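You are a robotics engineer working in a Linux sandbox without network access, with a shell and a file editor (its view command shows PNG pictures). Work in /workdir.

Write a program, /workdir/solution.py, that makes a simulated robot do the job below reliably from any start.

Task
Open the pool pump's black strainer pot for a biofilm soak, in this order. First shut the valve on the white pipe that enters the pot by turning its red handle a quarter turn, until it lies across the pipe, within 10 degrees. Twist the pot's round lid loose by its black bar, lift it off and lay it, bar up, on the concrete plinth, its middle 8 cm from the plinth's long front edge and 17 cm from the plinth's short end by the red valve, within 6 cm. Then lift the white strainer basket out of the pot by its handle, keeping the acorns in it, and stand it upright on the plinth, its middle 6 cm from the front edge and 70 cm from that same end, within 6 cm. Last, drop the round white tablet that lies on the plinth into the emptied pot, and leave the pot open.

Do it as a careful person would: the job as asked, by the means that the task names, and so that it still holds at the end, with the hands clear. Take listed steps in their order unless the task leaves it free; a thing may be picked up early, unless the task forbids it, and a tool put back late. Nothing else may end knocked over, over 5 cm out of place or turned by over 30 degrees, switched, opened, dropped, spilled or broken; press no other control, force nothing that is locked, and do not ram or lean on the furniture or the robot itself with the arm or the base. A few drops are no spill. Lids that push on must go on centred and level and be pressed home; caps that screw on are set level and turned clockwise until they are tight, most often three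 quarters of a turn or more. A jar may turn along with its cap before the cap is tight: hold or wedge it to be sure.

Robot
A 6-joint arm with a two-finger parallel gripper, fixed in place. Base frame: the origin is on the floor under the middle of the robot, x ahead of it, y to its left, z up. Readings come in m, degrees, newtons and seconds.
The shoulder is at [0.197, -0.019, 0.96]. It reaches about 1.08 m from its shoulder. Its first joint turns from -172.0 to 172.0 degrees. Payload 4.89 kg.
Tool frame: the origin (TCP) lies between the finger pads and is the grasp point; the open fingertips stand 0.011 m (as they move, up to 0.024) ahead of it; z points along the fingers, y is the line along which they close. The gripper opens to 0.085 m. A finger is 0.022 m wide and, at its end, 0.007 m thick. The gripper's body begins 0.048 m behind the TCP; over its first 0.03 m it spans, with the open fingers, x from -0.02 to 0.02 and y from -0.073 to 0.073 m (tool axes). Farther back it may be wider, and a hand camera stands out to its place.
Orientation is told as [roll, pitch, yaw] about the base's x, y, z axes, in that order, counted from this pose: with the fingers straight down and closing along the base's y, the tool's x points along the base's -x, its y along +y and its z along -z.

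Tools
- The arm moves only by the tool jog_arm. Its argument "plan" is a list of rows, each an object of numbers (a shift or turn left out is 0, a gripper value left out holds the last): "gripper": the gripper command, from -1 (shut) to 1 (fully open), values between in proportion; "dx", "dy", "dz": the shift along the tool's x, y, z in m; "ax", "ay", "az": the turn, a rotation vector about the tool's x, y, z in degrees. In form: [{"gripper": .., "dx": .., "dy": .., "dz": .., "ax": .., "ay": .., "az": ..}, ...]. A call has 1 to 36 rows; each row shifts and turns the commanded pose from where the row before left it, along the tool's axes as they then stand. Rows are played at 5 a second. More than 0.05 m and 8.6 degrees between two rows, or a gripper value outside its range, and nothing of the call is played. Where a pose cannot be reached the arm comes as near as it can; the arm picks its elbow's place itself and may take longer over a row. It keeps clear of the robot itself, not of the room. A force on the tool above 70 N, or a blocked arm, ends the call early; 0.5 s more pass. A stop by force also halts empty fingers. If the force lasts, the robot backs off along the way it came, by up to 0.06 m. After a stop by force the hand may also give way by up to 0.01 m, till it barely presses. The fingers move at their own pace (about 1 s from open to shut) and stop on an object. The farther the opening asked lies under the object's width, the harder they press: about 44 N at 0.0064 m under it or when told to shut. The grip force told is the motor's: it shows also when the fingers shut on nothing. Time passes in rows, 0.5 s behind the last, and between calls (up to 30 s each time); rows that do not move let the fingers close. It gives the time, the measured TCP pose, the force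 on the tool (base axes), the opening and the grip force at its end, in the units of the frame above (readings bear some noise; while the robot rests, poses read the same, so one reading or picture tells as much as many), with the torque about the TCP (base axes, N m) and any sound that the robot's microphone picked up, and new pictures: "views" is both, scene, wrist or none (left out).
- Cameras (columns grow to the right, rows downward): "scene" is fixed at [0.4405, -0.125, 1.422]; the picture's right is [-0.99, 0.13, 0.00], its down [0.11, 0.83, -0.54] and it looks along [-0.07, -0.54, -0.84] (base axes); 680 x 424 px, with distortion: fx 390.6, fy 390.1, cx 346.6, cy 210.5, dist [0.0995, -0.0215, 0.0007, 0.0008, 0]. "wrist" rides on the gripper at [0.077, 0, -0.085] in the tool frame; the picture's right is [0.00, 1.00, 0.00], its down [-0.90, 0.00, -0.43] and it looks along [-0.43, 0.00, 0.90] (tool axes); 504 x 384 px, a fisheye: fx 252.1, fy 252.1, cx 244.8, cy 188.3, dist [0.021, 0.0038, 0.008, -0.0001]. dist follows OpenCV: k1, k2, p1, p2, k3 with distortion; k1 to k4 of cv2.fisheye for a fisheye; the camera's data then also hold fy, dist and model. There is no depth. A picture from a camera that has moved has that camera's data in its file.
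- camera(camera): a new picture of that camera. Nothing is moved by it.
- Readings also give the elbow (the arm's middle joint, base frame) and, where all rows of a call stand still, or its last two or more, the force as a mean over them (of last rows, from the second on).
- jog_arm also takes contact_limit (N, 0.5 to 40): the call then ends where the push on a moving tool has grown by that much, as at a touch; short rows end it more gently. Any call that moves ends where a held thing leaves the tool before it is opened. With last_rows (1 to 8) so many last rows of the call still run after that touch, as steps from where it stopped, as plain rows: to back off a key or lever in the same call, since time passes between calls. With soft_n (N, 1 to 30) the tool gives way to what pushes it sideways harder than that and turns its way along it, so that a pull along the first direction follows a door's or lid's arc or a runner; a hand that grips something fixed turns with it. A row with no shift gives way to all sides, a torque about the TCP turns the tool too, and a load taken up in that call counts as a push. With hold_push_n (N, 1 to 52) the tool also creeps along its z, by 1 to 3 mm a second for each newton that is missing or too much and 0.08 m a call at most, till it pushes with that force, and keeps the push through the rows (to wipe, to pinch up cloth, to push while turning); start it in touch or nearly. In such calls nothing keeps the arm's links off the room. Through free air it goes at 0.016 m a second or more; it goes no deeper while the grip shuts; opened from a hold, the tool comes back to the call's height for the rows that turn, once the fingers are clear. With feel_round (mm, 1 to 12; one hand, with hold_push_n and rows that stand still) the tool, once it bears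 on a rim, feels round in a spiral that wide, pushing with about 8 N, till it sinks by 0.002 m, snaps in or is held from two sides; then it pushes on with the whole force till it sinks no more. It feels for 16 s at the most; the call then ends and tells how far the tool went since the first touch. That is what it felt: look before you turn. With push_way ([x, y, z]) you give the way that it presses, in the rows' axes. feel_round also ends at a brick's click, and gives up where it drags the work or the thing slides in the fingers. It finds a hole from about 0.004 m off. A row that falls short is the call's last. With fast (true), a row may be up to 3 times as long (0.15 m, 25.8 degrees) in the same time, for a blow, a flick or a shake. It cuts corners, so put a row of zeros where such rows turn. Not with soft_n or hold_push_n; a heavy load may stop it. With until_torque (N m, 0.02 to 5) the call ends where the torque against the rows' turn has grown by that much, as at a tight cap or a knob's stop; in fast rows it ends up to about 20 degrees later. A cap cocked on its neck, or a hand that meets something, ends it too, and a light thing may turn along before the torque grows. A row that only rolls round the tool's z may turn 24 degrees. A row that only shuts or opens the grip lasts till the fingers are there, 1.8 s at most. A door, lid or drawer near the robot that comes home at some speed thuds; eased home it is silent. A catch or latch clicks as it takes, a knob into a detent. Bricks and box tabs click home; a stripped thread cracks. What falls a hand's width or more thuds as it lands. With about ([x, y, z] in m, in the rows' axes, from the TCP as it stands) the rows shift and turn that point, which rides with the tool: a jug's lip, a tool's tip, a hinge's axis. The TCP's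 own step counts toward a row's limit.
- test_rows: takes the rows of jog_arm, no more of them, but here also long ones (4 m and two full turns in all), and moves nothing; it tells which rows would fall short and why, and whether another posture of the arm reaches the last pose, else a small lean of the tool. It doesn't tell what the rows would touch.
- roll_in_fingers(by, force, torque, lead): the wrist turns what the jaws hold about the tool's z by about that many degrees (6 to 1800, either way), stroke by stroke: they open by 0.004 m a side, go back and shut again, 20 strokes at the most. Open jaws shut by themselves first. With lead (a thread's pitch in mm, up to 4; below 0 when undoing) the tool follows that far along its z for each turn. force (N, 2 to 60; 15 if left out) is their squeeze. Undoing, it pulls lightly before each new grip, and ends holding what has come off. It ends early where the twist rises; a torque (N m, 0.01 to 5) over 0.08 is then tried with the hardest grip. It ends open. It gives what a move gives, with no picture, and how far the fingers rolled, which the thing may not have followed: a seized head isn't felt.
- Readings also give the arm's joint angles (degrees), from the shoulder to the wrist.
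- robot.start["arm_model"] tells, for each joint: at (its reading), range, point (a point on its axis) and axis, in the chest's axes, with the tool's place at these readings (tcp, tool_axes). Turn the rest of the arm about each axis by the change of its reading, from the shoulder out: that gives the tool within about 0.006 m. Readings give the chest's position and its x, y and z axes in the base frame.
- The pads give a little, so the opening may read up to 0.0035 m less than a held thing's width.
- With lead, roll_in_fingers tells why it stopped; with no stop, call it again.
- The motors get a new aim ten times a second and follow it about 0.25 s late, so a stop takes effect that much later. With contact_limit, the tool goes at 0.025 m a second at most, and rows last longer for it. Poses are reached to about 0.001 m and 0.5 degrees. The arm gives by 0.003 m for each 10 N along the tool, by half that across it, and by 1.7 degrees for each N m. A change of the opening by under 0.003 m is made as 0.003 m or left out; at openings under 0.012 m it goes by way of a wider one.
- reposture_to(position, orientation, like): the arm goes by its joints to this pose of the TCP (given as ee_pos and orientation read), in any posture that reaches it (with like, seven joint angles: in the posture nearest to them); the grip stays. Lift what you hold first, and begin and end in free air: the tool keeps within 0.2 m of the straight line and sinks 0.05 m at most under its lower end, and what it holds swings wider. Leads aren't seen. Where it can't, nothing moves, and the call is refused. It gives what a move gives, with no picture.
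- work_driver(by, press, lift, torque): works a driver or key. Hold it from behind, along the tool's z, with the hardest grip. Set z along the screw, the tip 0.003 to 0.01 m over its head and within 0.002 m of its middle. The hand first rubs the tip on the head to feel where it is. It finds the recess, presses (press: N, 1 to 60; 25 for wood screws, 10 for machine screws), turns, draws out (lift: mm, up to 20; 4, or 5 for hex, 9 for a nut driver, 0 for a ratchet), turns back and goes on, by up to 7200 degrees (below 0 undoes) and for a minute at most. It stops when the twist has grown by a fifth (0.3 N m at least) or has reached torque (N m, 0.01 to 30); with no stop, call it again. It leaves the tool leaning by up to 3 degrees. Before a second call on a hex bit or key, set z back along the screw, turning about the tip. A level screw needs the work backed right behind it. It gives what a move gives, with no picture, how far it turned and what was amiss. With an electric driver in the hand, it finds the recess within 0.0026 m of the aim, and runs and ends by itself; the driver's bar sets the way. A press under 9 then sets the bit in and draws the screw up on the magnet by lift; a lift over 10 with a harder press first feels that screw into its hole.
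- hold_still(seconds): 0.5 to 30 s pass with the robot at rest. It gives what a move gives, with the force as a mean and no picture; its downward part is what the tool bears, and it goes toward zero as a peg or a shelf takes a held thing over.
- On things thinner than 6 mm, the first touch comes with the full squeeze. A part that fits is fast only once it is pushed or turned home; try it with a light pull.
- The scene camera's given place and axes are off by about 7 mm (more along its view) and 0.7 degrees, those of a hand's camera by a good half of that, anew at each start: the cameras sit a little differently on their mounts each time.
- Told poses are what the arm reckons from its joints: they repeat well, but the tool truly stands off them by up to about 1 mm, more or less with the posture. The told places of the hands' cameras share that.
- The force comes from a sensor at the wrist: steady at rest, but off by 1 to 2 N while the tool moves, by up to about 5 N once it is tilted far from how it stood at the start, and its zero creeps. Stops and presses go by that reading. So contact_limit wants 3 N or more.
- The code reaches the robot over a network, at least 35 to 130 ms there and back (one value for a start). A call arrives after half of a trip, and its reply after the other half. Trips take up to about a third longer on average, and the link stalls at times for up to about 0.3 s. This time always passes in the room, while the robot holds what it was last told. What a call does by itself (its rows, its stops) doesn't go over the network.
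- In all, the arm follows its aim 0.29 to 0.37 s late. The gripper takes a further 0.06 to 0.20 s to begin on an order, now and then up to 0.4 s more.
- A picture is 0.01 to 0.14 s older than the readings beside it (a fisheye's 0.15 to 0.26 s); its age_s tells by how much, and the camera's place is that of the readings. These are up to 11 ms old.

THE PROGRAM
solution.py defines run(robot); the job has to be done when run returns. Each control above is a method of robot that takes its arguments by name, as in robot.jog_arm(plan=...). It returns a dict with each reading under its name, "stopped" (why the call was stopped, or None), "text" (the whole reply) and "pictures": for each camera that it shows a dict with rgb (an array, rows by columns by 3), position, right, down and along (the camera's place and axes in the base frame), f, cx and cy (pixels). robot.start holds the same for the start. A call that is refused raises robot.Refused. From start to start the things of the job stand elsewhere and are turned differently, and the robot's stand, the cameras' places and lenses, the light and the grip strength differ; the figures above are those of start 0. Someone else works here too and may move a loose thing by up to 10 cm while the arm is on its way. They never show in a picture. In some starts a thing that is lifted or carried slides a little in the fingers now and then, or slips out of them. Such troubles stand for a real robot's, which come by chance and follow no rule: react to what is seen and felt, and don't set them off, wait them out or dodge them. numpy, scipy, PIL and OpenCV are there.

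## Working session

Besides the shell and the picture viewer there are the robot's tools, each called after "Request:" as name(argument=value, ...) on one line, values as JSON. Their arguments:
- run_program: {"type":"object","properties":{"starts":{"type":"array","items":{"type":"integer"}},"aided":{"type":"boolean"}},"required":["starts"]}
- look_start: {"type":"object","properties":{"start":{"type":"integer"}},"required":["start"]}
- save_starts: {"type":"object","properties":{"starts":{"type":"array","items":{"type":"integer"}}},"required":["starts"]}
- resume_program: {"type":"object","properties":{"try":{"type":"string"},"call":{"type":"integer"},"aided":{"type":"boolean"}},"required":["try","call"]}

Start 0 reads:
time_s: 0.0
ee_pos: [0.1085, -0.634, 0.9587]
orientation: [-0.1, 0.0, -0.1]
force: [0.0, 0.0, 0.0]
ft_torque: [0.0, 0.0, 0.0]
finger_gap: 0.0852
grasp_force: 0.2
joint angles: [-97.8, 22.2, 0.0, 90.8, 113.0, 90.0, -97.7]
elbow: [0.0449, -0.16, 1.3542]
chest position: [0.0001, 0.0, 0.9599]
chest axes: [[1.0, -0.0002, 0.0], [0.0002, 1.0, 0.0], [0.0, 0.0, 1.0]]
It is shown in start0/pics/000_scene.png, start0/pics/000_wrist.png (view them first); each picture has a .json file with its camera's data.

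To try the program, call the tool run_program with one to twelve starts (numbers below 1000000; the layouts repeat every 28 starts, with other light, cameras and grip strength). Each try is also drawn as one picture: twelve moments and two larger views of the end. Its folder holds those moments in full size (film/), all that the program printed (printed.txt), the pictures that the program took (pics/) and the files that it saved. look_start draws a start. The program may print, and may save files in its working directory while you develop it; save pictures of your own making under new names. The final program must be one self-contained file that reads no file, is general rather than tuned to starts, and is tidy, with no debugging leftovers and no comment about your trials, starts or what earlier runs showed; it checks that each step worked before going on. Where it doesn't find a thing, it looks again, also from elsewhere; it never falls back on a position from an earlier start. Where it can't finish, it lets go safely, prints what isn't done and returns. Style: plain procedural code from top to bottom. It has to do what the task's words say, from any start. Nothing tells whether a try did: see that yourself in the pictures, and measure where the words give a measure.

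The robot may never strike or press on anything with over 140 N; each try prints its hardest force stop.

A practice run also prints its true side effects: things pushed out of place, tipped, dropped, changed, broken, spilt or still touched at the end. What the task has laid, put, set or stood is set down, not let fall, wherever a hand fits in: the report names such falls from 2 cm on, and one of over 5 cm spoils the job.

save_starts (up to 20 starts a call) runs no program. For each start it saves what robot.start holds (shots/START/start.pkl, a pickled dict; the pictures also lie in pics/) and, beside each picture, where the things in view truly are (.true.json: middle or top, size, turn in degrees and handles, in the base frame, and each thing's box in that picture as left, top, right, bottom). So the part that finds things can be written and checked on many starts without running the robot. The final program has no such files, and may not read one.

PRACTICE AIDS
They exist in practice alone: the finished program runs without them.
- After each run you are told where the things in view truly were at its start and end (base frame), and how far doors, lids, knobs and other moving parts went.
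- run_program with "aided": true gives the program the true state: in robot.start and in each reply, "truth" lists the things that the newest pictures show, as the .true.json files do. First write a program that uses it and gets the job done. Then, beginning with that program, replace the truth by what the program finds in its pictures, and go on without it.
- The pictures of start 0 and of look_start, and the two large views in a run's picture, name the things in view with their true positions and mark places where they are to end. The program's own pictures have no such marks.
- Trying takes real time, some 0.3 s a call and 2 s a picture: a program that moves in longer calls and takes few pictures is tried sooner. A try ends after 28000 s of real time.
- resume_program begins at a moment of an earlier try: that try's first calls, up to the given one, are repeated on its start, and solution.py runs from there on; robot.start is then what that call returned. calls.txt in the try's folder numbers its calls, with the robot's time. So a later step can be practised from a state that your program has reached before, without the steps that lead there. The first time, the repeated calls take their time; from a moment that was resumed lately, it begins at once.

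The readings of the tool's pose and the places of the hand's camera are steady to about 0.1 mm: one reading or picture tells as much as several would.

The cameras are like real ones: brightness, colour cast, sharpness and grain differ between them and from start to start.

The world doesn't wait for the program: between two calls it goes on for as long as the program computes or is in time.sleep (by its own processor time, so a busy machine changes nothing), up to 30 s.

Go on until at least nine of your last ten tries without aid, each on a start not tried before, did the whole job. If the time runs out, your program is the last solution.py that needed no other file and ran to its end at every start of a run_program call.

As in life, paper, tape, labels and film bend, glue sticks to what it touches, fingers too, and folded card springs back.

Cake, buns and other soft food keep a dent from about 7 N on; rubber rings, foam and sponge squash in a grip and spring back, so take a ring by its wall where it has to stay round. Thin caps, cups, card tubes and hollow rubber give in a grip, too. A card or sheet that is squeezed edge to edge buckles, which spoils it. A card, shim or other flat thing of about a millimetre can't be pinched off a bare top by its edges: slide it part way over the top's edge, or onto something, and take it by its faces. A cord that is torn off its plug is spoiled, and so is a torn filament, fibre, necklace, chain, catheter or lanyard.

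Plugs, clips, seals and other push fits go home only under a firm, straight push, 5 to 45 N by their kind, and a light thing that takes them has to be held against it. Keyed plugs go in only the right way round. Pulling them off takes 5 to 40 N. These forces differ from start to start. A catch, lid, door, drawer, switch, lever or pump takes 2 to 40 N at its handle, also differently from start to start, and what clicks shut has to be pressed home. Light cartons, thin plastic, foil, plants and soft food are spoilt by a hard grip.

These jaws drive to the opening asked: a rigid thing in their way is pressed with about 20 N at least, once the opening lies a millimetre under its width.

```bash
cd /workdir; ls -laR . | head -50; cat start0/pics/*.json; nproc; free -g; python3 -c "import cv2, scipy, numpy; print(cv2.__version__, scipy.__version__, numpy.__version__)"
```

```text
.:
total 16
drwxr-xr-x  4 agent agent 4096 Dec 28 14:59 .
drwxr-xr-x 22 root  root  4096 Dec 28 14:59 ..
drwxr-xr-x  2 agent agent 4096 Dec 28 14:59 pics
drwxr-xr-x  3 agent agent 4096 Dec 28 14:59 start0

./pics:
total 8
drwxr-xr-x 2 agent agent 4096 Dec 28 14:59 .
drwxr-xr-x 4 agent agent 4096 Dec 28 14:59 ..

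./start0:
total 12
drwxr-xr-x 3 agent agent 4096 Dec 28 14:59 .
drwxr-xr-x 4 agent agent 4096 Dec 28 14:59 ..
drwxr-xr-x 2 agent agent 4096 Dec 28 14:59 pics

./start0/pics:
total 632
drwxr-xr-x 2 agent agent   4096 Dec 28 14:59 .
drwxr-xr-x 3 agent agent   4096 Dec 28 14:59 ..
-rw-r--r-- 1 agent agent    275 Jan  1  1970 000_scene.json
-rw-r--r-- 1 agent agent 332156 Jan  1  1970 000_scene.png
-rw-r--r-- 1 agent agent    270 Jan  1  1970 000_wrist.json
-rw-r--r-- 1 agent agent 291226 Jan  1  1970 000_wrist.png
{"position": [0.4405, -0.125, 1.422], "right": [-0.9916, 0.1294, 0.0], "down": [0.1087, 0.8326, -0.5431], "along": [-0.0703, -0.5385, -0.8397], "f": 390.6, "cx": 346.6, "cy": 210.5, "fy": 390.1, "dist": [0.0995, -0.0215, 0.0007, 0.0008, 0], "model": "radial", "age_s": 0.122}{"position": [0.032, -0.6331, 1.0437], "right": [0.0005, 1.0, -0.0013], "down": [0.9032, 0.0001, 0.4292], "along": [0.4292, -0.0014, -0.9032], "f": 252.1, "cx": 244.8, "cy": 188.3, "fy": 252.1, "dist": [0.021, 0.0038, 0.008, -0.0001], "model": "fisheye", "age_s": 0.169}2
               total        used        free      shared  buff/cache   available
Mem:               3           0           3           0           0           3
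Swap:              0           0           0
4.12.0 1.16.1 2.3.5
```

View /workdir/start0/pics/000_scene.png

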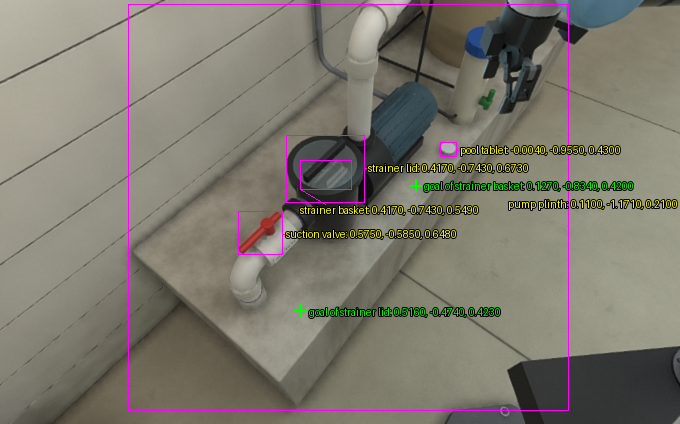

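View /workdir/start0/pics/000_wrist.png

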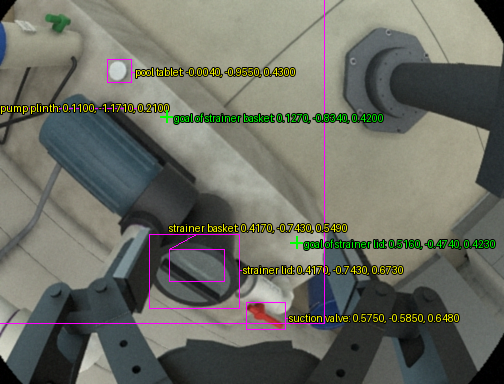

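Request:
save_starts(starts=[0,1,2,3,4,5,6,7,8,9,10,11,12,13])

```text
shots/0: start.pkl, pics/000_scene.true.json, pics/000_wrist.true.json
shots/1: start.pkl, pics/000_scene.true.json, pics/000_wrist.true.json
shots/2: start.pkl, pics/000_scene.true.json, pics/000_wrist.true.json
shots/3: start.pkl, pics/000_scene.true.json, pics/000_wrist.true.json
shots/4: start.pkl, pics/000_scene.true.json, pics/000_wrist.true.json
shots/5: start.pkl, pics/000_scene.true.json, pics/000_wrist.true.json
shots/6: start.pkl, pics/000_scene.true.json, pics/000_wrist.true.json
shots/7: start.pkl, pics/000_scene.true.json, pics/000_wrist.true.json
shots/8: start.pkl, pics/000_scene.true.json, pics/000_wrist.true.json
shots/9: start.pkl, pics/000_scene.true.json, pics/000_wrist.true.json
shots/10: start.pkl, pics/000_scene.true.json, pics/000_wrist.true.json
shots/11: start.pkl, pics/000_scene.true.json, pics/000_wrist.true.json
shots/12: start.pkl, pics/000_scene.true.json, pics/000_wrist.true.json
shots/13: start.pkl, pics/000_scene.true.json, pics/000_wrist.true.json
```

```bash
cd /workdir; ls -R shots/0; cat shots/0/pics/*.true.json; python3 -c "
import pickle
d=pickle.load(open('shots/0/start.pkl','rb'))
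for k,v in d.items():
    if k=='pictures':
        for c,p in v.items(): print(c,{a:(b.shape if hasattr(b,'shape') else b) for a,b in p.items()})
    else: print(k,v)
"
```

```text
shots/0:
pics
start.pkl

shots/0/pics:
000_scene.json
000_scene.png
000_scene.true.json
000_wrist.json
000_wrist.png
000_wrist.true.json
{"time_s": 0.0, "things": [{"name": "suction valve", "centre": [0.575, -0.585, 0.648], "handles": [[0.606, -0.553, 0.651]], "moves": "turns", "axis": [0.0, 0.0, 1.0], "pivot": [0.566, -0.594, 0.624], "now": 0.0, "shut_open": [-90.0, 0.0], "box": [238, 211, 282, 254]}, {"name": "strainer lid", "centre": [0.417, -0.743, 0.673], "size": [0.19, 0.19, 0.052], "yaw": 45.0, "tilt": 0, "foot_top_z": [0.647, 0.699], "handles": [[0.417, -0.743, 0.687]], "box": [286, 135, 364, 202]}, {"name": "pump plinth", "centre": [0.11, -1.171, 0.21], "size": [1.9, 0.573, 0.42], "yaw": 45.0, "tilt": 0, "foot_top_z": [0.0, 0.42], "box": [128, 4, 568, 410]}, {"name": "strainer basket", "centre": [0.417, -0.743, 0.549], "size": [0.146, 0.138, 0.198], "yaw": 45.0, "tilt": 0, "foot_top_z": [0.45, 0.648], "handles": [[0.417, -0.743, 0.642]], "box": [300, 160, 351, 189]}, {"name": "pump plinth", "top": [0.095, -0.873, 0.42], "size": [0.24, 0.09], "yaw": 45.0}, {"name": "pool tablet", "centre": [-0.004, -0.955, 0.43], "size": [0.05, 0.049, 0.02], "yaw": -59.0, "tilt": 0, "foot_top_z": [0.42, 0.44], "box": [440, 142, 456, 156]}]}{"time_s": 0.0, "things": [{"name": "suction valve", "centre": [0.575, -0.585, 0.648], "handles": [[0.606, -0.553, 0.651]], "moves": "turns", "axis": [0.0, 0.0, 1.0], "pivot": [0.566, -0.594, 0.624], "now": 0.0, "shut_open": [-90.0, 0.0], "box": [246, 302, 285, 329]}, {"name": "strainer lid", "centre": [0.417, -0.743, 0.673], "size": [0.19, 0.19, 0.052], "yaw": 45.0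, "tilt": 0, "foot_top_z": [0.647, 0.699], "handles": [[0.417, -0.743, 0.687]], "box": [149, 234, 239, 308]}, {"name": "pump plinth", "centre": [0.11, -1.171, 0.21], "size": [1.9, 0.573, 0.42], "yaw": 45.0, "tilt": 0, "foot_top_z": [0.0, 0.42], "box": [-49, -110, 324, 323]}, {"name": "strainer basket", "centre": [0.417, -0.743, 0.549], "size": [0.146, 0.138, 0.198], "yaw": 45.0, "tilt": 0, "foot_top_z": [0.45, 0.648], "handles": [[0.417, -0.743, 0.642]], "box": [169, 249, 224, 281]}, {"name": "pump plinth", "top": [0.095, -0.873, 0.42], "size": [0.24, 0.09], "yaw": 45.0}, {"name": "pool tablet", "centre": [-0.004, -0.955, 0.43], "size": [0.05, 0.049, 0.02], "yaw": -59.0, "tilt": 0, "foot_top_z": [0.42, 0.44], "box": [107, 59, 131, 82]}]}stopped None
text time_s: 0.0
ee_pos: [0.1085, -0.634, 0.9587]
orientation: [-0.1, 0.0, -0.1]
force: [0.0, 0.0, 0.0]
ft_torque: [0.0, 0.0, 0.0]
finger_gap: 0.0852
grasp_force: 0.2
joint angles: [-97.8, 22.2, 0.0, 90.8, 113.0, 90.0, -97.7]
elbow: [0.0449, -0.16, 1.3542]
chest position: [0.0001, 0.0, 0.9599]
chest axes: [[1.0, -0.0002, 0.0], [0.0002, 1.0, 0.0], [0.0, 0.0, 1.0]]
time_s 0.0
ee_pos [0.1085, -0.634, 0.9587]
orientation [-0.1, 0.0, -0.1]
force [0.0, 0.0, 0.0]
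ft_torque [0.0, 0.0, 0.0]
finger_gap 0.0852
grasp_force 0.2
joint angles [-97.8, 22.2, 0.0, 90.8, 113.0, 90.0, -97.7]
elbow [0.0449, -0.16, 1.3542]
chest position [0.0001, 0.0, 0.9599]
chest axes [[1.0, -0.0002, 0.0], [0.0002, 1.0, 0.0], [0.0, 0.0, 1.0]]
scene {'position': (3,), 'right': (3,), 'down': (3,), 'along': (3,), 'f': 390.6, 'cx': 346.6, 'cy': 210.5, 'fy': 390.1, 'dist': (5,), 'model': 'radial', 'age_s': 0.122, 'rgb': (424, 680, 3)}
wrist {'position': (3,), 'right': (3,), 'down': (3,), 'along': (3,), 'f': 252.1, 'cx': 244.8, 'cy': 188.3, 'fy': 252.1, 'dist': (4,), 'model': 'fisheye', 'age_s': 0.169, 'rgb': (384, 504, 3)}
arm_model {'at': [-97.79, 22.17, 0.0, 90.8, 113.03, 90.0, -97.7], 'range': [[-170.0, 170.0], [-95.0, 112.0], [0.0, 0.0], [2.0, 164.0], [-66.0, 273.0], [-170.0, 170.0], [-175.0, 175.0]], 'point': [[0.06, 0.0, 0.0], [0.1967, -0.0187, 0.0], [0.1967, -0.0187, 0.0], [0.0452, -0.1598, 0.3936], [-0.0037, -0.5174, 0.2406], [0.1222, -0.5346, 0.2406], [0.1086, -0.6338, 0.1407]], 'axis': [[0.0, 0.0, 1.0], [0.9908, -0.1355, 0.0], [0.0, 0.0, 0.0], [0.9908, -0.1355, 0.0], [-0.9908, 0.1355, 0.0], [0.1355, 0.9908, -0.001], [-0.0002, -0.001, -1.0]], 'slides': [False, False, False, False, False, False, False], 'tcp': [0.1086, -0.634, -0.0013], 'tool_axes': [[-1.0, 0.0014, 0.0002], [0.0014, 1.0, -0.001], [-0.0002, -0.001, -1.0]]}
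```

Request:
save_starts(starts=[14,15,16,17,18,19])

```text
shots/14: start.pkl, pics/000_scene.true.json, pics/000_wrist.true.json
shots/15: start.pkl, pics/000_scene.true.json, pics/000_wrist.true.json
shots/16: start.pkl, pics/000_scene.true.json, pics/000_wrist.true.json
shots/17: start.pkl, pics/000_scene.true.json, pics/000_wrist.true.json
shots/18: start.pkl, pics/000_scene.true.json, pics/000_wrist.true.json
shots/19: start.pkl, pics/000_scene.true.json, pics/000_wrist.true.json
```

```bash
cd /workdir; cat > summ.py <<'E'
import pickle,json,glob,sys,numpy as np
for s in sorted(int(x.split('/')[1]) for x in glob.glob('shots/*')):
    d=pickle.load(open(f'shots/{s}/start.pkl','rb'))
    T={}
    for c in ('scene','wrist'):
        for t in json.load(open(f'shots/{s}/pics/000_{c}.true.json'))['things']:
            T[t['name']+('_top' if 'top' in t else '')]=t
    pl=T['pump plinth']; y=np.radians(pl['yaw']); 
    print(s,'ee',d['ee_pos'],d['orientation'],'J',d['joint angles'],'chest',d['chest position'],'cam',d['pictures']['scene']['position'],d['pictures']['scene']['along'])
    for k,t in T.items():
        print('    ',k,{a:b for a,b in t.items() if a not in('name','box','tilt','moves','axis')})
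E
python3 summ.py
```

```text
0 ee [0.1085, -0.634, 0.9587] [-0.1, 0.0, -0.1] J [-97.8, 22.2, 0.0, 90.8, 113.0, 90.0, -97.7] chest [0.0001, 0.0, 0.9599] cam [ 0.4405 -0.125   1.422 ] [-0.0703 -0.5385 -0.8397]
     suction valve {'centre': [0.575, -0.585, 0.648], 'handles': [[0.606, -0.553, 0.651]], 'pivot': [0.566, -0.594, 0.624], 'now': 0.0, 'shut_open': [-90.0, 0.0]}
     strainer lid {'centre': [0.417, -0.743, 0.673], 'size': [0.19, 0.19, 0.052], 'yaw': 45.0, 'foot_top_z': [0.647, 0.699], 'handles': [[0.417, -0.743, 0.687]]}
     pump plinth {'centre': [0.11, -1.171, 0.21], 'size': [1.9, 0.573, 0.42], 'yaw': 45.0, 'foot_top_z': [0.0, 0.42]}
     strainer basket {'centre': [0.417, -0.743, 0.549], 'size': [0.146, 0.138, 0.198], 'yaw': 45.0, 'foot_top_z': [0.45, 0.648], 'handles': [[0.417, -0.743, 0.642]]}
     pump plinth_top {'top': [0.095, -0.873, 0.42], 'size': [0.24, 0.09], 'yaw': 45.0}
     pool tablet {'centre': [-0.004, -0.955, 0.43], 'size': [0.05, 0.049, 0.02], 'yaw': -59.0, 'foot_top_z': [0.42, 0.44]}
1 ee [0.223, -0.383, 0.9004] [0.0, 0.0, 0.0] J [-85.7, -1.9, 0.0, 130.1, 128.2, 90.0, -85.7] chest [0.0001, 0.0001, 0.9601] cam [ 0.8378 -0.3792  1.415 ] [-0.5115 -0.1823 -0.8397]
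     suction valve {'centre': [0.61, -0.549, 0.648], 'handles': [[0.642, -0.518, 0.651]], 'pivot': [0.601, -0.559, 0.624], 'now': 0.0, 'shut_open': [-90.0, 0.0]}
     strainer lid {'centre': [0.453, -0.707, 0.673], 'size': [0.19, 0.19, 0.052], 'yaw': 45.0, 'foot_top_z': [0.647, 0.699], 'handles': [[0.453, -0.707, 0.687]]}
     pump plinth {'centre': [0.146, -1.136, 0.21], 'size': [1.9, 0.573, 0.42], 'yaw': 45.0, 'foot_top_z': [0.0, 0.42]}
     strainer basket {'centre': [0.453, -0.707, 0.549], 'size': [0.146, 0.138, 0.198], 'yaw': 45.0, 'foot_top_z': [0.45, 0.648], 'handles': [[0.453, -0.707, 0.642]]}
     pump plinth_top {'top': [0.131, -0.838, 0.42], 'size': [0.24, 0.09], 'yaw': 45.0}
     pool tablet {'centre': [0.064, -0.868, 0.43], 'size': [0.05, 0.049, 0.02], 'yaw': 66.0, 'foot_top_z': [0.42, 0.44]}
2 ee [0.0174, -0.4518, 0.8829] [0.0, 0.0, -0.1] J [-112.5, 5.3, 0.0, 126.0, 131.2, 90.0, -112.5] chest [0.0, 0.0001, 0.9602] cam [ 0.6532 -0.1802  1.3974] [-0.3992 -0.4365 -0.8063]
     suction valve {'centre': [0.54, -0.549, 0.648], 'handles': [[0.571, -0.518, 0.651]], 'pivot': [0.53, -0.559, 0.624], 'now': 0.0, 'shut_open': [-90.0, 0.0]}
     strainer lid {'centre': [0.382, -0.707, 0.673], 'size': [0.19, 0.19, 0.052], 'yaw': 45.0, 'foot_top_z': [0.647, 0.699], 'handles': [[0.382, -0.707, 0.687]]}
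     pump plinth {'centre': [0.075, -1.136, 0.21], 'size': [1.9, 0.573, 0.42], 'yaw': 45.0, 'foot_top_z': [0.0, 0.42]}
     strainer basket {'centre': [0.382, -0.707, 0.549], 'size': [0.146, 0.138, 0.198], 'yaw': 45.0, 'foot_top_z': [0.45, 0.648], 'handles': [[0.382, -0.707, 0.642]]}
     pump plinth_top {'top': [0.06, -0.838, 0.42], 'size': [0.24, 0.09], 'yaw': 45.0}
     pool tablet {'centre': [-0.038, -0.921, 0.43], 'size': [0.05, 0.049, 0.02], 'yaw': 76.0, 'foot_top_z': [0.42, 0.44]}
3 ee [0.4464, -0.1181, 0.9098] [-0.1, -0.1, -0.2] J [-36.3, -4.8, 0.0, 131.0, 126.4, 90.0, -36.1] chest [-0.0003, -0.0, 0.9599] cam [ 0.858  -0.0761  1.3419] [-0.5397 -0.4438 -0.7154]
     suction valve {'centre': [0.646, -0.514, 0.648], 'handles': [[0.677, -0.483, 0.651]], 'pivot': [0.636, -0.523, 0.624], 'now': 0.0, 'shut_open': [-90.0, 0.0]}
     strainer lid {'centre': [0.488, -0.672, 0.673], 'size': [0.19, 0.19, 0.052], 'yaw': 45.0, 'foot_top_z': [0.647, 0.699], 'handles': [[0.488, -0.672, 0.687]]}
     pump plinth {'centre': [0.181, -1.101, 0.21], 'size': [1.9, 0.573, 0.42], 'yaw': 45.0, 'foot_top_z': [0.0, 0.42]}
     strainer basket {'centre': [0.488, -0.672, 0.549], 'size': [0.146, 0.138, 0.198], 'yaw': 45.0, 'foot_top_z': [0.45, 0.648], 'handles': [[0.488, -0.672, 0.642]]}
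     pump plinth_top {'top': [0.166, -0.803, 0.42], 'size': [0.24, 0.09], 'yaw': 45.0}
     pool tablet {'centre': [0.097, -0.845, 0.43], 'size': [0.05, 0.049, 0.02], 'yaw': -161.0, 'foot_top_z': [0.42, 0.44]}
4 ee [0.481, -0.1039, 0.8951] [0.0, 0.0, 0.0] J [-31.8, 1.2, 0.0, 128.0, 129.2, 90.0, -31.9] chest [0.0, 0.0, 0.96] cam [ 0.5528 -0.5522  1.697 ] [-0.1033  0.0422 -0.9938]
     suction valve {'centre': [0.575, -0.585, 0.648], 'handles': [[0.606, -0.553, 0.651]], 'pivot': [0.566, -0.594, 0.624], 'now': 0.0, 'shut_open': [-90.0, 0.0]}
     strainer lid {'centre': [0.417, -0.743, 0.673], 'size': [0.19, 0.19, 0.052], 'yaw': 45.0, 'foot_top_z': [0.647, 0.699], 'handles': [[0.417, -0.743, 0.687]]}
     pump plinth {'centre': [0.11, -1.171, 0.21], 'size': [1.9, 0.573, 0.42], 'yaw': 45.0, 'foot_top_z': [0.0, 0.42]}
     strainer basket {'centre': [0.417, -0.743, 0.549], 'size': [0.146, 0.138, 0.198], 'yaw': 45.0, 'foot_top_z': [0.45, 0.648], 'handles': [[0.417, -0.743, 0.642]]}
     pump plinth_top {'top': [0.095, -0.873, 0.42], 'size': [0.24, 0.09], 'yaw': 45.0}
     pool tablet {'centre': [-0.009, -0.934, 0.43], 'size': [0.05, 0.049, 0.02], 'yaw': 75.0, 'foot_top_z': [0.42, 0.44]}
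5 ee [0.4911, -0.2547, 0.9413] [0.0, 0.0, 0.0] J [-46.1, 6.1, 0.0, 114.5, 120.6, 90.0, -46.1] chest [0.0001, 0.0001, 0.9601] cam [ 0.1947 -0.3956  1.618 ] [ 0.154  -0.239  -0.9587]
     suction valve {'centre': [0.575, -0.585, 0.648], 'handles': [[0.607, -0.553, 0.651]], 'pivot': [0.566, -0.594, 0.624], 'now': 0.0, 'shut_open': [-90.0, 0.0]}
     strainer lid {'centre': [0.417, -0.742, 0.673], 'size': [0.19, 0.19, 0.052], 'yaw': 45.0, 'foot_top_z': [0.647, 0.699], 'handles': [[0.417, -0.742, 0.687]]}
     pump plinth {'centre': [0.111, -1.171, 0.21], 'size': [1.9, 0.573, 0.42], 'yaw': 45.0, 'foot_top_z': [0.0, 0.42]}
     strainer basket {'centre': [0.417, -0.742, 0.549], 'size': [0.146, 0.138, 0.198], 'yaw': 45.0, 'foot_top_z': [0.45, 0.648], 'handles': [[0.417, -0.742, 0.642]]}
     pump plinth_top {'top': [0.095, -0.873, 0.42], 'size': [0.24, 0.09], 'yaw': 45.0}
     pool tablet {'centre': [0.021, -0.896, 0.43], 'size': [0.05, 0.049, 0.02], 'yaw': -2.0, 'foot_top_z': [0.42, 0.44]}
6 ee [0.2117, -0.4207, 0.8841] [0.0, 0.0, 0.0] J [-87.6, 4.2, 0.0, 126.9, 131.1, 90.0, -87.6] chest [0.0, 0.0001, 0.96] cam [ 0.7385 -0.1146  1.2737] [-0.4921 -0.5534 -0.672 ]
     suction valve {'centre': [0.54, -0.549, 0.648], 'handles': [[0.571, -0.518, 0.651]], 'pivot': [0.53, -0.559, 0.624], 'now': 0.0, 'shut_open': [-90.0, 0.0]}
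     strainer lid {'centre': [0.382, -0.707, 0.673], 'size': [0.19, 0.19, 0.052], 'yaw': 45.0, 'foot_top_z': [0.647, 0.699], 'handles': [[0.382, -0.707, 0.687]]}
     pump plinth {'centre': [0.075, -1.136, 0.21], 'size': [1.9, 0.573, 0.42], 'yaw': 45.0, 'foot_top_z': [0.0, 0.42]}
     strainer basket {'centre': [0.382, -0.707, 0.549], 'size': [0.146, 0.138, 0.198], 'yaw': 45.0, 'foot_top_z': [0.45, 0.648], 'handles': [[0.382, -0.707, 0.642]]}
     pump plinth_top {'top': [0.06, -0.838, 0.42], 'size': [0.24, 0.09], 'yaw': 45.0}
     pool tablet {'centre': [-0.054, -0.89, 0.43], 'size': [0.05, 0.049, 0.02], 'yaw': 124.0, 'foot_top_z': [0.42, 0.44]}
7 ee [0.1651, -0.5035, 0.9465] [-0.1, 0.0, 0.0] J [-93.3, 7.4, 0.0, 112.1, 119.6, 90.0, -93.3] chest [0.0, 0.0002, 0.9599] cam [0.6448 0.0682 1.6888] [-0.2005 -0.5258 -0.8267]
     suction valve {'centre': [0.61, -0.549, 0.648], 'handles': [[0.642, -0.518, 0.651]], 'pivot': [0.601, -0.559, 0.624], 'now': 0.0, 'shut_open': [-90.0, 0.0]}
     strainer lid {'centre': [0.453, -0.707, 0.673], 'size': [0.19, 0.19, 0.052], 'yaw': 45.0, 'foot_top_z': [0.647, 0.699], 'handles': [[0.453, -0.707, 0.687]]}
     pump plinth {'centre': [0.146, -1.136, 0.21], 'size': [1.9, 0.573, 0.42], 'yaw': 45.0, 'foot_top_z': [0.0, 0.42]}
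     strainer basket {'centre': [0.453, -0.707, 0.549], 'size': [0.146, 0.138, 0.198], 'yaw': 45.0, 'foot_top_z': [0.45, 0.648], 'handles': [[0.453, -0.707, 0.642]]}
     pump plinth_top {'top': [0.131, -0.838, 0.42], 'size': [0.24, 0.09], 'yaw': 45.0}
     pool tablet {'centre': [0.02, -0.89, 0.43], 'size': [0.05, 0.049, 0.02], 'yaw': 134.0, 'foot_top_z': [0.42, 0.44]}
8 ee [0.5387, -0.3466, 0.9062] [0.0, 0.0, -0.1] J [-49.0, 20.0, 0.0, 102.6, 122.6, 90.0, -48.9] chest [0.0001, 0.0001, 0.9601] cam [-0.2024 -0.6596  1.4419] [ 0.5846  0.0991 -0.8052]
     suction valve {'centre': [0.646, -0.514, 0.648], 'handles': [[0.677, -0.483, 0.651]], 'pivot': [0.636, -0.523, 0.624], 'now': 0.0, 'shut_open': [-90.0, 0.0]}
     strainer lid {'centre': [0.488, -0.672, 0.673], 'size': [0.19, 0.19, 0.052], 'yaw': 45.0, 'foot_top_z': [0.647, 0.699], 'handles': [[0.488, -0.672, 0.687]]}
     pump plinth {'centre': [0.181, -1.101, 0.21], 'size': [1.9, 0.573, 0.42], 'yaw': 45.0, 'foot_top_z': [0.0, 0.42]}
     strainer basket {'centre': [0.488, -0.672, 0.549], 'size': [0.146, 0.138, 0.198], 'yaw': 45.0, 'foot_top_z': [0.45, 0.648], 'handles': [[0.488, -0.672, 0.642]]}
     pump plinth_top {'top': [0.166, -0.803, 0.42], 'size': [0.24, 0.09], 'yaw': 45.0}
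     pool tablet {'centre': [0.1, -0.88, 0.43], 'size': [0.05, 0.049, 0.02], 'yaw': 174.0, 'foot_top_z': [0.42, 0.44]}
9 ee [0.4994, -0.3731, 0.9616] [0.0, 0.0, 0.0] J [-53.8, 14.5, 0.0, 100.9, 115.4, 90.0, -53.8] chest [0.0, -0.0001, 0.9599] cam [ 0.2433 -0.6839  1.6147] [ 0.1967  0.1062 -0.9747]
     suction valve {'centre': [0.681, -0.549, 0.648], 'handles': [[0.713, -0.518, 0.651]], 'pivot': [0.672, -0.559, 0.624], 'now': 0.0, 'shut_open': [-90.0, 0.0]}
     strainer lid {'centre': [0.523, -0.707, 0.673], 'size': [0.19, 0.19, 0.052], 'yaw': 45.0, 'foot_top_z': [0.647, 0.699], 'handles': [[0.523, -0.707, 0.687]]}
     pump plinth {'centre': [0.217, -1.136, 0.21], 'size': [1.9, 0.573, 0.42], 'yaw': 45.0, 'foot_top_z': [0.0, 0.42]}
     strainer basket {'centre': [0.523, -0.707, 0.549], 'size': [0.146, 0.138, 0.198], 'yaw': 45.0, 'foot_top_z': [0.45, 0.648], 'handles': [[0.523, -0.707, 0.642]]}
     pump plinth_top {'top': [0.202, -0.838, 0.42], 'size': [0.24, 0.09], 'yaw': 45.0}
     pool tablet {'centre': [0.132, -0.865, 0.43], 'size': [0.05, 0.049, 0.02], 'yaw': -90.0, 'foot_top_z': [0.42, 0.44]}
     strainer pot_top {'top': [0.523, -0.707, 0.45], 'size': [0.148, 0.148], 'yaw': 45.0}
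10 ee [0.4116, -0.1965, 0.9832] [-0.1, 0.1, 0.0] J [-48.5, -11.1, 0.0, 123.9, 112.8, 90.1, -48.6] chest [-0.0, 0.0001, 0.96] cam [ 0.5774 -0.0673  1.4492] [-0.134  -0.5546 -0.8213]
     suction valve {'centre': [0.61, -0.549, 0.648], 'handles': [[0.642, -0.518, 0.651]], 'pivot': [0.601, -0.559, 0.624], 'now': 0.0, 'shut_open': [-90.0, 0.0]}
     strainer lid {'centre': [0.452, -0.707, 0.673], 'size': [0.19, 0.19, 0.052], 'yaw': 45.0, 'foot_top_z': [0.647, 0.699], 'handles': [[0.452, -0.707, 0.687]]}
     pump plinth {'centre': [0.146, -1.136, 0.21], 'size': [1.9, 0.573, 0.42], 'yaw': 45.0, 'foot_top_z': [0.0, 0.42]}
     strainer basket {'centre': [0.452, -0.707, 0.549], 'size': [0.146, 0.138, 0.198], 'yaw': 45.0, 'foot_top_z': [0.45, 0.648], 'handles': [[0.452, -0.707, 0.642]]}
     pump plinth_top {'top': [0.131, -0.838, 0.42], 'size': [0.24, 0.09], 'yaw': 45.0}
     pool tablet {'centre': [0.095, -0.919, 0.43], 'size': [0.05, 0.049, 0.02], 'yaw': -177.0, 'foot_top_z': [0.42, 0.44]}
11 ee [0.5217, -0.1525, 0.9261] [0.0, 0.0, 0.0] J [-34.3, 5.3, 0.0, 118.0, 123.3, 90.0, -34.3] chest [0.0001, -0.0, 0.96] cam [ 0.2249 -0.4705  1.669 ] [ 0.2154 -0.0243 -0.9762]
     suction valve {'centre': [0.61, -0.549, 0.648], 'handles': [[0.642, -0.518, 0.651]], 'pivot': [0.601, -0.559, 0.624], 'now': 0.0, 'shut_open': [-90.0, 0.0]}
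     strainer lid {'centre': [0.452, -0.707, 0.673], 'size': [0.19, 0.19, 0.052], 'yaw': 45.0, 'foot_top_z': [0.647, 0.699], 'handles': [[0.452, -0.707, 0.687]]}
     pump plinth {'centre': [0.146, -1.136, 0.21], 'size': [1.9, 0.573, 0.42], 'yaw': 45.0, 'foot_top_z': [0.0, 0.42]}
     strainer basket {'centre': [0.452, -0.707, 0.549], 'size': [0.146, 0.138, 0.198], 'yaw': 45.0, 'foot_top_z': [0.45, 0.648], 'handles': [[0.452, -0.707, 0.642]]}
     pump plinth_top {'top': [0.131, -0.838, 0.42], 'size': [0.24, 0.09], 'yaw': 45.0}
     pool tablet {'centre': [0.088, -0.927, 0.43], 'size': [0.05, 0.049, 0.02], 'yaw': -90.0, 'foot_top_z': [0.42, 0.44]}
12 ee [0.5498, -0.3056, 0.8848] [0.0, 0.0, 0.0] J [-45.4, 20.0, 0.0, 106.3, 126.3, 90.0, -45.4] chest [0.0, 0.0, 0.96] cam [-0.2983 -0.7151  1.4682] [ 0.5708  0.1185 -0.8125]
     suction valve {'centre': [0.54, -0.549, 0.648], 'handles': [[0.571, -0.518, 0.651]], 'pivot': [0.53, -0.559, 0.624], 'now': 0.0, 'shut_open': [-90.0, 0.0]}
     strainer lid {'centre': [0.382, -0.707, 0.673], 'size': [0.19, 0.19, 0.052], 'yaw': 45.0, 'foot_top_z': [0.647, 0.699], 'handles': [[0.382, -0.707, 0.687]]}
     pump plinth {'centre': [0.075, -1.136, 0.21], 'size': [1.9, 0.573, 0.42], 'yaw': 45.0, 'foot_top_z': [0.0, 0.42]}
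     strainer basket {'centre': [0.382, -0.707, 0.549], 'size': [0.146, 0.138, 0.198], 'yaw': 45.0, 'foot_top_z': [0.45, 0.648], 'handles': [[0.382, -0.707, 0.642]]}
     pump plinth_top {'top': [0.06, -0.838, 0.42], 'size': [0.24, 0.09], 'yaw': 45.0}
     pool tablet {'centre': [0.021, -0.928, 0.43], 'size': [0.05, 0.049, 0.02], 'yaw': 13.0, 'foot_top_z': [0.42, 0.44]}
13 ee [0.4443, -0.0954, 0.9738] [0.1, 0.0, 0.0] J [-33.7, -11.5, 0.0, 125.6, 114.1, 90.0, -33.8] chest [0.0001, -0.0001, 0.9599] cam [-0.3955 -0.4606  1.4242] [ 0.7052 -0.0404 -0.7078]
     suction valve {'centre': [0.61, -0.549, 0.648], 'handles': [[0.642, -0.518, 0.651]], 'pivot': [0.601, -0.559, 0.624], 'now': 0.0, 'shut_open': [-90.0, 0.0]}
     strainer lid {'centre': [0.453, -0.707, 0.673], 'size': [0.19, 0.19, 0.052], 'yaw': 45.0, 'foot_top_z': [0.647, 0.699], 'handles': [[0.453, -0.707, 0.687]]}
     pump plinth {'centre': [0.146, -1.136, 0.21], 'size': [1.9, 0.573, 0.42], 'yaw': 45.0, 'foot_top_z': [0.0, 0.42]}
     strainer basket {'centre': [0.453, -0.707, 0.549], 'size': [0.146, 0.138, 0.198], 'yaw': 45.0, 'foot_top_z': [0.45, 0.648], 'handles': [[0.453, -0.707, 0.642]]}
     pump plinth_top {'top': [0.131, -0.838, 0.42], 'size': [0.24, 0.09], 'yaw': 45.0}
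     pool tablet {'centre': [0.082, -0.933, 0.43], 'size': [0.05, 0.049, 0.02], 'yaw': -73.0, 'foot_top_z': [0.42, 0.44]}
14 ee [0.5341, -0.1413, 0.9752] [-0.1, -0.1, 0.0] J [-32.3, 2.9, 0.0, 112.4, 115.4, 90.0, -32.3] chest [-0.0002, -0.0001, 0.96] cam [-0.2502 -0.836   1.505 ] [ 0.5388  0.254  -0.8032]
     suction valve {'centre': [0.61, -0.549, 0.648], 'handles': [[0.642, -0.518, 0.651]], 'pivot': [0.601, -0.559, 0.624], 'now': 0.0, 'shut_open': [-90.0, 0.0]}
     strainer lid {'centre': [0.452, -0.707, 0.673], 'size': [0.19, 0.19, 0.052], 'yaw': 45.0, 'foot_top_z': [0.647, 0.699], 'handles': [[0.452, -0.707, 0.687]]}
     pump plinth {'centre': [0.146, -1.136, 0.21], 'size': [1.9, 0.573, 0.42], 'yaw': 45.0, 'foot_top_z': [0.0, 0.42]}
     strainer basket {'centre': [0.452, -0.707, 0.549], 'size': [0.146, 0.138, 0.198], 'yaw': 45.0, 'foot_top_z': [0.45, 0.648], 'handles': [[0.452, -0.707, 0.642]]}
     pump plinth_top {'top': [0.131, -0.838, 0.42], 'size': [0.24, 0.09], 'yaw': 45.0}
     pool tablet {'centre': [0.036, -0.923, 0.43], 'size': [0.05, 0.049, 0.02], 'yaw': 22.0, 'foot_top_z': [0.42, 0.44]}
15 ee [0.2119, -0.5941, 0.9029] [0.0, 0.0, 0.0] J [-88.2, 22.9, 0.0, 98.9, 121.8, 90.0, -88.3] chest [0.0001, -0.0, 0.96] cam [ 0.5309 -0.0484  1.359 ] [-0.0543 -0.6216 -0.7814]
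     suction valve {'centre': [0.681, -0.549, 0.648], 'handles': [[0.713, -0.518, 0.651]], 'pivot': [0.672, -0.559, 0.624], 'now': 0.0, 'shut_open': [-90.0, 0.0]}
     strainer lid {'centre': [0.523, -0.707, 0.673], 'size': [0.19, 0.19, 0.052], 'yaw': 45.0, 'foot_top_z': [0.647, 0.699], 'handles': [[0.523, -0.707, 0.687]]}
     pump plinth {'centre': [0.217, -1.136, 0.21], 'size': [1.9, 0.573, 0.42], 'yaw': 45.0, 'foot_top_z': [0.0, 0.42]}
     strainer basket {'centre': [0.523, -0.707, 0.549], 'size': [0.146, 0.138, 0.198], 'yaw': 45.0, 'foot_top_z': [0.45, 0.648], 'handles': [[0.523, -0.707, 0.642]]}
     pump plinth_top {'top': [0.202, -0.838, 0.42], 'size': [0.24, 0.09], 'yaw': 45.0}
     pool tablet {'centre': [0.09, -0.902, 0.43], 'size': [0.05, 0.049, 0.02], 'yaw': 129.0, 'foot_top_z': [0.42, 0.44]}
16 ee [0.4438, -0.1692, 0.9646] [0.0, 0.0, 0.0] J [-42.4, -7.3, 0.0, 123.8, 116.5, 90.0, -42.4] chest [0.0001, 0.0, 0.96] cam [ 0.137  -0.3662  1.6107] [ 0.2921 -0.2047 -0.9342]
     suction valve {'centre': [0.61, -0.479, 0.648], 'handles': [[0.642, -0.447, 0.651]], 'pivot': [0.601, -0.488, 0.624], 'now': 0.0, 'shut_open': [-90.0, 0.0]}
     strainer lid {'centre': [0.452, -0.636, 0.673], 'size': [0.19, 0.19, 0.052], 'yaw': 45.0, 'foot_top_z': [0.647, 0.699], 'handles': [[0.452, -0.636, 0.687]]}
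     pump plinth {'centre': [0.146, -1.065, 0.21], 'size': [1.9, 0.573, 0.42], 'yaw': 45.0, 'foot_top_z': [0.0, 0.42]}
     strainer basket {'centre': [0.452, -0.637, 0.549], 'size': [0.146, 0.138, 0.198], 'yaw': 45.0, 'foot_top_z': [0.45, 0.648], 'handles': [[0.452, -0.636, 0.642]]}
     pump plinth_top {'top': [0.131, -0.767, 0.42], 'size': [0.24, 0.09], 'yaw': 45.0}
     pool tablet {'centre': [0.073, -0.836, 0.43], 'size': [0.05, 0.049, 0.02], 'yaw': 151.0, 'foot_top_z': [0.42, 0.44]}
17 ee [0.3734, -0.4952, 0.9765] [0.0, 0.0, 0.0] J [-70.9, 14.9, 0.0, 98.0, 112.9, 90.0, -70.9] chest [-0.0001, 0.0, 0.96] cam [ 0.6257 -0.0904  1.3848] [-0.1509 -0.5515 -0.8204]
     suction valve {'centre': [0.646, -0.514, 0.648], 'handles': [[0.677, -0.482, 0.651]], 'pivot': [0.636, -0.523, 0.624], 'now': 0.0, 'shut_open': [-90.0, 0.0]}
     strainer lid {'centre': [0.488, -0.672, 0.673], 'size': [0.19, 0.19, 0.052], 'yaw': 45.0, 'foot_top_z': [0.647, 0.699], 'handles': [[0.488, -0.672, 0.687]]}
     pump plinth {'centre': [0.181, -1.101, 0.21], 'size': [1.9, 0.573, 0.42], 'yaw': 45.0, 'foot_top_z': [0.0, 0.42]}
     strainer basket {'centre': [0.488, -0.672, 0.549], 'size': [0.146, 0.138, 0.198], 'yaw': 45.0, 'foot_top_z': [0.45, 0.648], 'handles': [[0.488, -0.672, 0.642]]}
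     pump plinth_top {'top': [0.166, -0.803, 0.42], 'size': [0.24, 0.09], 'yaw': 45.0}
     pool tablet {'centre': [0.06, -0.876, 0.43], 'size': [0.05, 0.049, 0.02], 'yaw': 141.0, 'foot_top_z': [0.42, 0.44]}
18 ee [0.0112, -0.448, 0.9238] [0.0, 0.0, 0.0] J [-113.5, 0.7, 0.0, 123.3, 124.0, 90.0, -113.5] chest [-0.0, -0.0, 0.96] cam [0.9379 0.0521 1.5677] [-0.4854 -0.4892 -0.7246]
     suction valve {'centre': [0.61, -0.549, 0.648], 'handles': [[0.642, -0.518, 0.651]], 'pivot': [0.601, -0.559, 0.624], 'now': 0.0, 'shut_open': [-90.0, 0.0]}
     strainer lid {'centre': [0.453, -0.707, 0.673], 'size': [0.19, 0.19, 0.052], 'yaw': 45.0, 'foot_top_z': [0.647, 0.699], 'handles': [[0.453, -0.707, 0.687]]}
     pump plinth {'centre': [0.146, -1.136, 0.21], 'size': [1.9, 0.573, 0.42], 'yaw': 45.0, 'foot_top_z': [0.0, 0.42]}
     strainer basket {'centre': [0.453, -0.707, 0.549], 'size': [0.146, 0.138, 0.198], 'yaw': 45.0, 'foot_top_z': [0.45, 0.648], 'handles': [[0.453, -0.707, 0.642]]}
     pump plinth_top {'top': [0.131, -0.838, 0.42], 'size': [0.24, 0.09], 'yaw': 45.0}
     pool tablet {'centre': [0.059, -0.935, 0.43], 'size': [0.05, 0.049, 0.02], 'yaw': -113.0, 'foot_top_z': [0.42, 0.44]}
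19 ee [0.4515, -0.1954, 0.8992] [0.0, 0.0, 0.0] J [-44.3, 1.3, 0.0, 127.1, 128.4, 90.0, -44.4] chest [-0.0002, 0.0002, 0.9601] cam [ 0.5535 -0.1181  1.4593] [-0.1129 -0.5638 -0.8182]
     suction valve {'centre': [0.61, -0.549, 0.648], 'handles': [[0.642, -0.518, 0.651]], 'pivot': [0.601, -0.559, 0.624], 'now': 0.0, 'shut_open': [-90.0, 0.0]}
     strainer lid {'centre': [0.453, -0.707, 0.673], 'size': [0.19, 0.19, 0.052], 'yaw': 45.0, 'foot_top_z': [0.647, 0.699], 'handles': [[0.453, -0.707, 0.687]]}
     pump plinth {'centre': [0.146, -1.136, 0.21], 'size': [1.9, 0.573, 0.42], 'yaw': 45.0, 'foot_top_z': [0.0, 0.42]}
     strainer basket {'centre': [0.453, -0.707, 0.549], 'size': [0.146, 0.138, 0.198], 'yaw': 45.0, 'foot_top_z': [0.45, 0.648], 'handles': [[0.453, -0.707, 0.642]]}
     pump plinth_top {'top': [0.131, -0.838, 0.42], 'size': [0.24, 0.09], 'yaw': 45.0}
     pool tablet {'centre': [0.067, -0.889, 0.43], 'size': [0.05, 0.049, 0.02], 'yaw': -92.0, 'foot_top_z': [0.42, 0.44]}
```

```bash
cd /workdir; mkdir -p v; cat > mont.py <<'E'
import sys,cv2,numpy as np
def mont(files,out,cols,scale=1.0,labels=None):
    ims=[cv2.imread(f) if isinstance(f,str) else f for f in files]
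    ims=[cv2.resize(i,None,fx=scale,fy=scale,interpolation=cv2.INTER_AREA if scale<1 else cv2.INTER_CUBIC) for i in ims]
    h=max(i.shape[0] for i in ims); w=max(i.shape[1] for i in ims)
    rows=(len(ims)+cols-1)//cols
    M=np.zeros((rows*h,cols*w,3),np.uint8)
    for k,i in enumerate(ims):
        i=i.copy()
        if labels: cv2.putText(i,str(labels[k]),(4,16),0,0.55,(0,255,255),2)
        M[k//cols*h:k//cols*h+i.shape[0],k%cols*w:k%cols*w+i.shape[1]]=i
    cv2.imwrite(out,M)
if __name__=='__main__':
    mont(sys.argv[4:],sys.argv[1],int(sys.argv[2]),float(sys.argv[3]),[f.split('/')[-1][:-4] for f in sys.argv[4:]])
E
python3 -c "
from mont import *
mont([f'shots/{s}/pics/000_scene.png' for s in range(12)],'v/a.png',3,0.9,list(range(12)))
mont([f'shots/{s}/pics/000_wrist.png' for s in range(12)],'v/b.png',4,0.9,list(range(12)))
"
```

```text
(no output)
```

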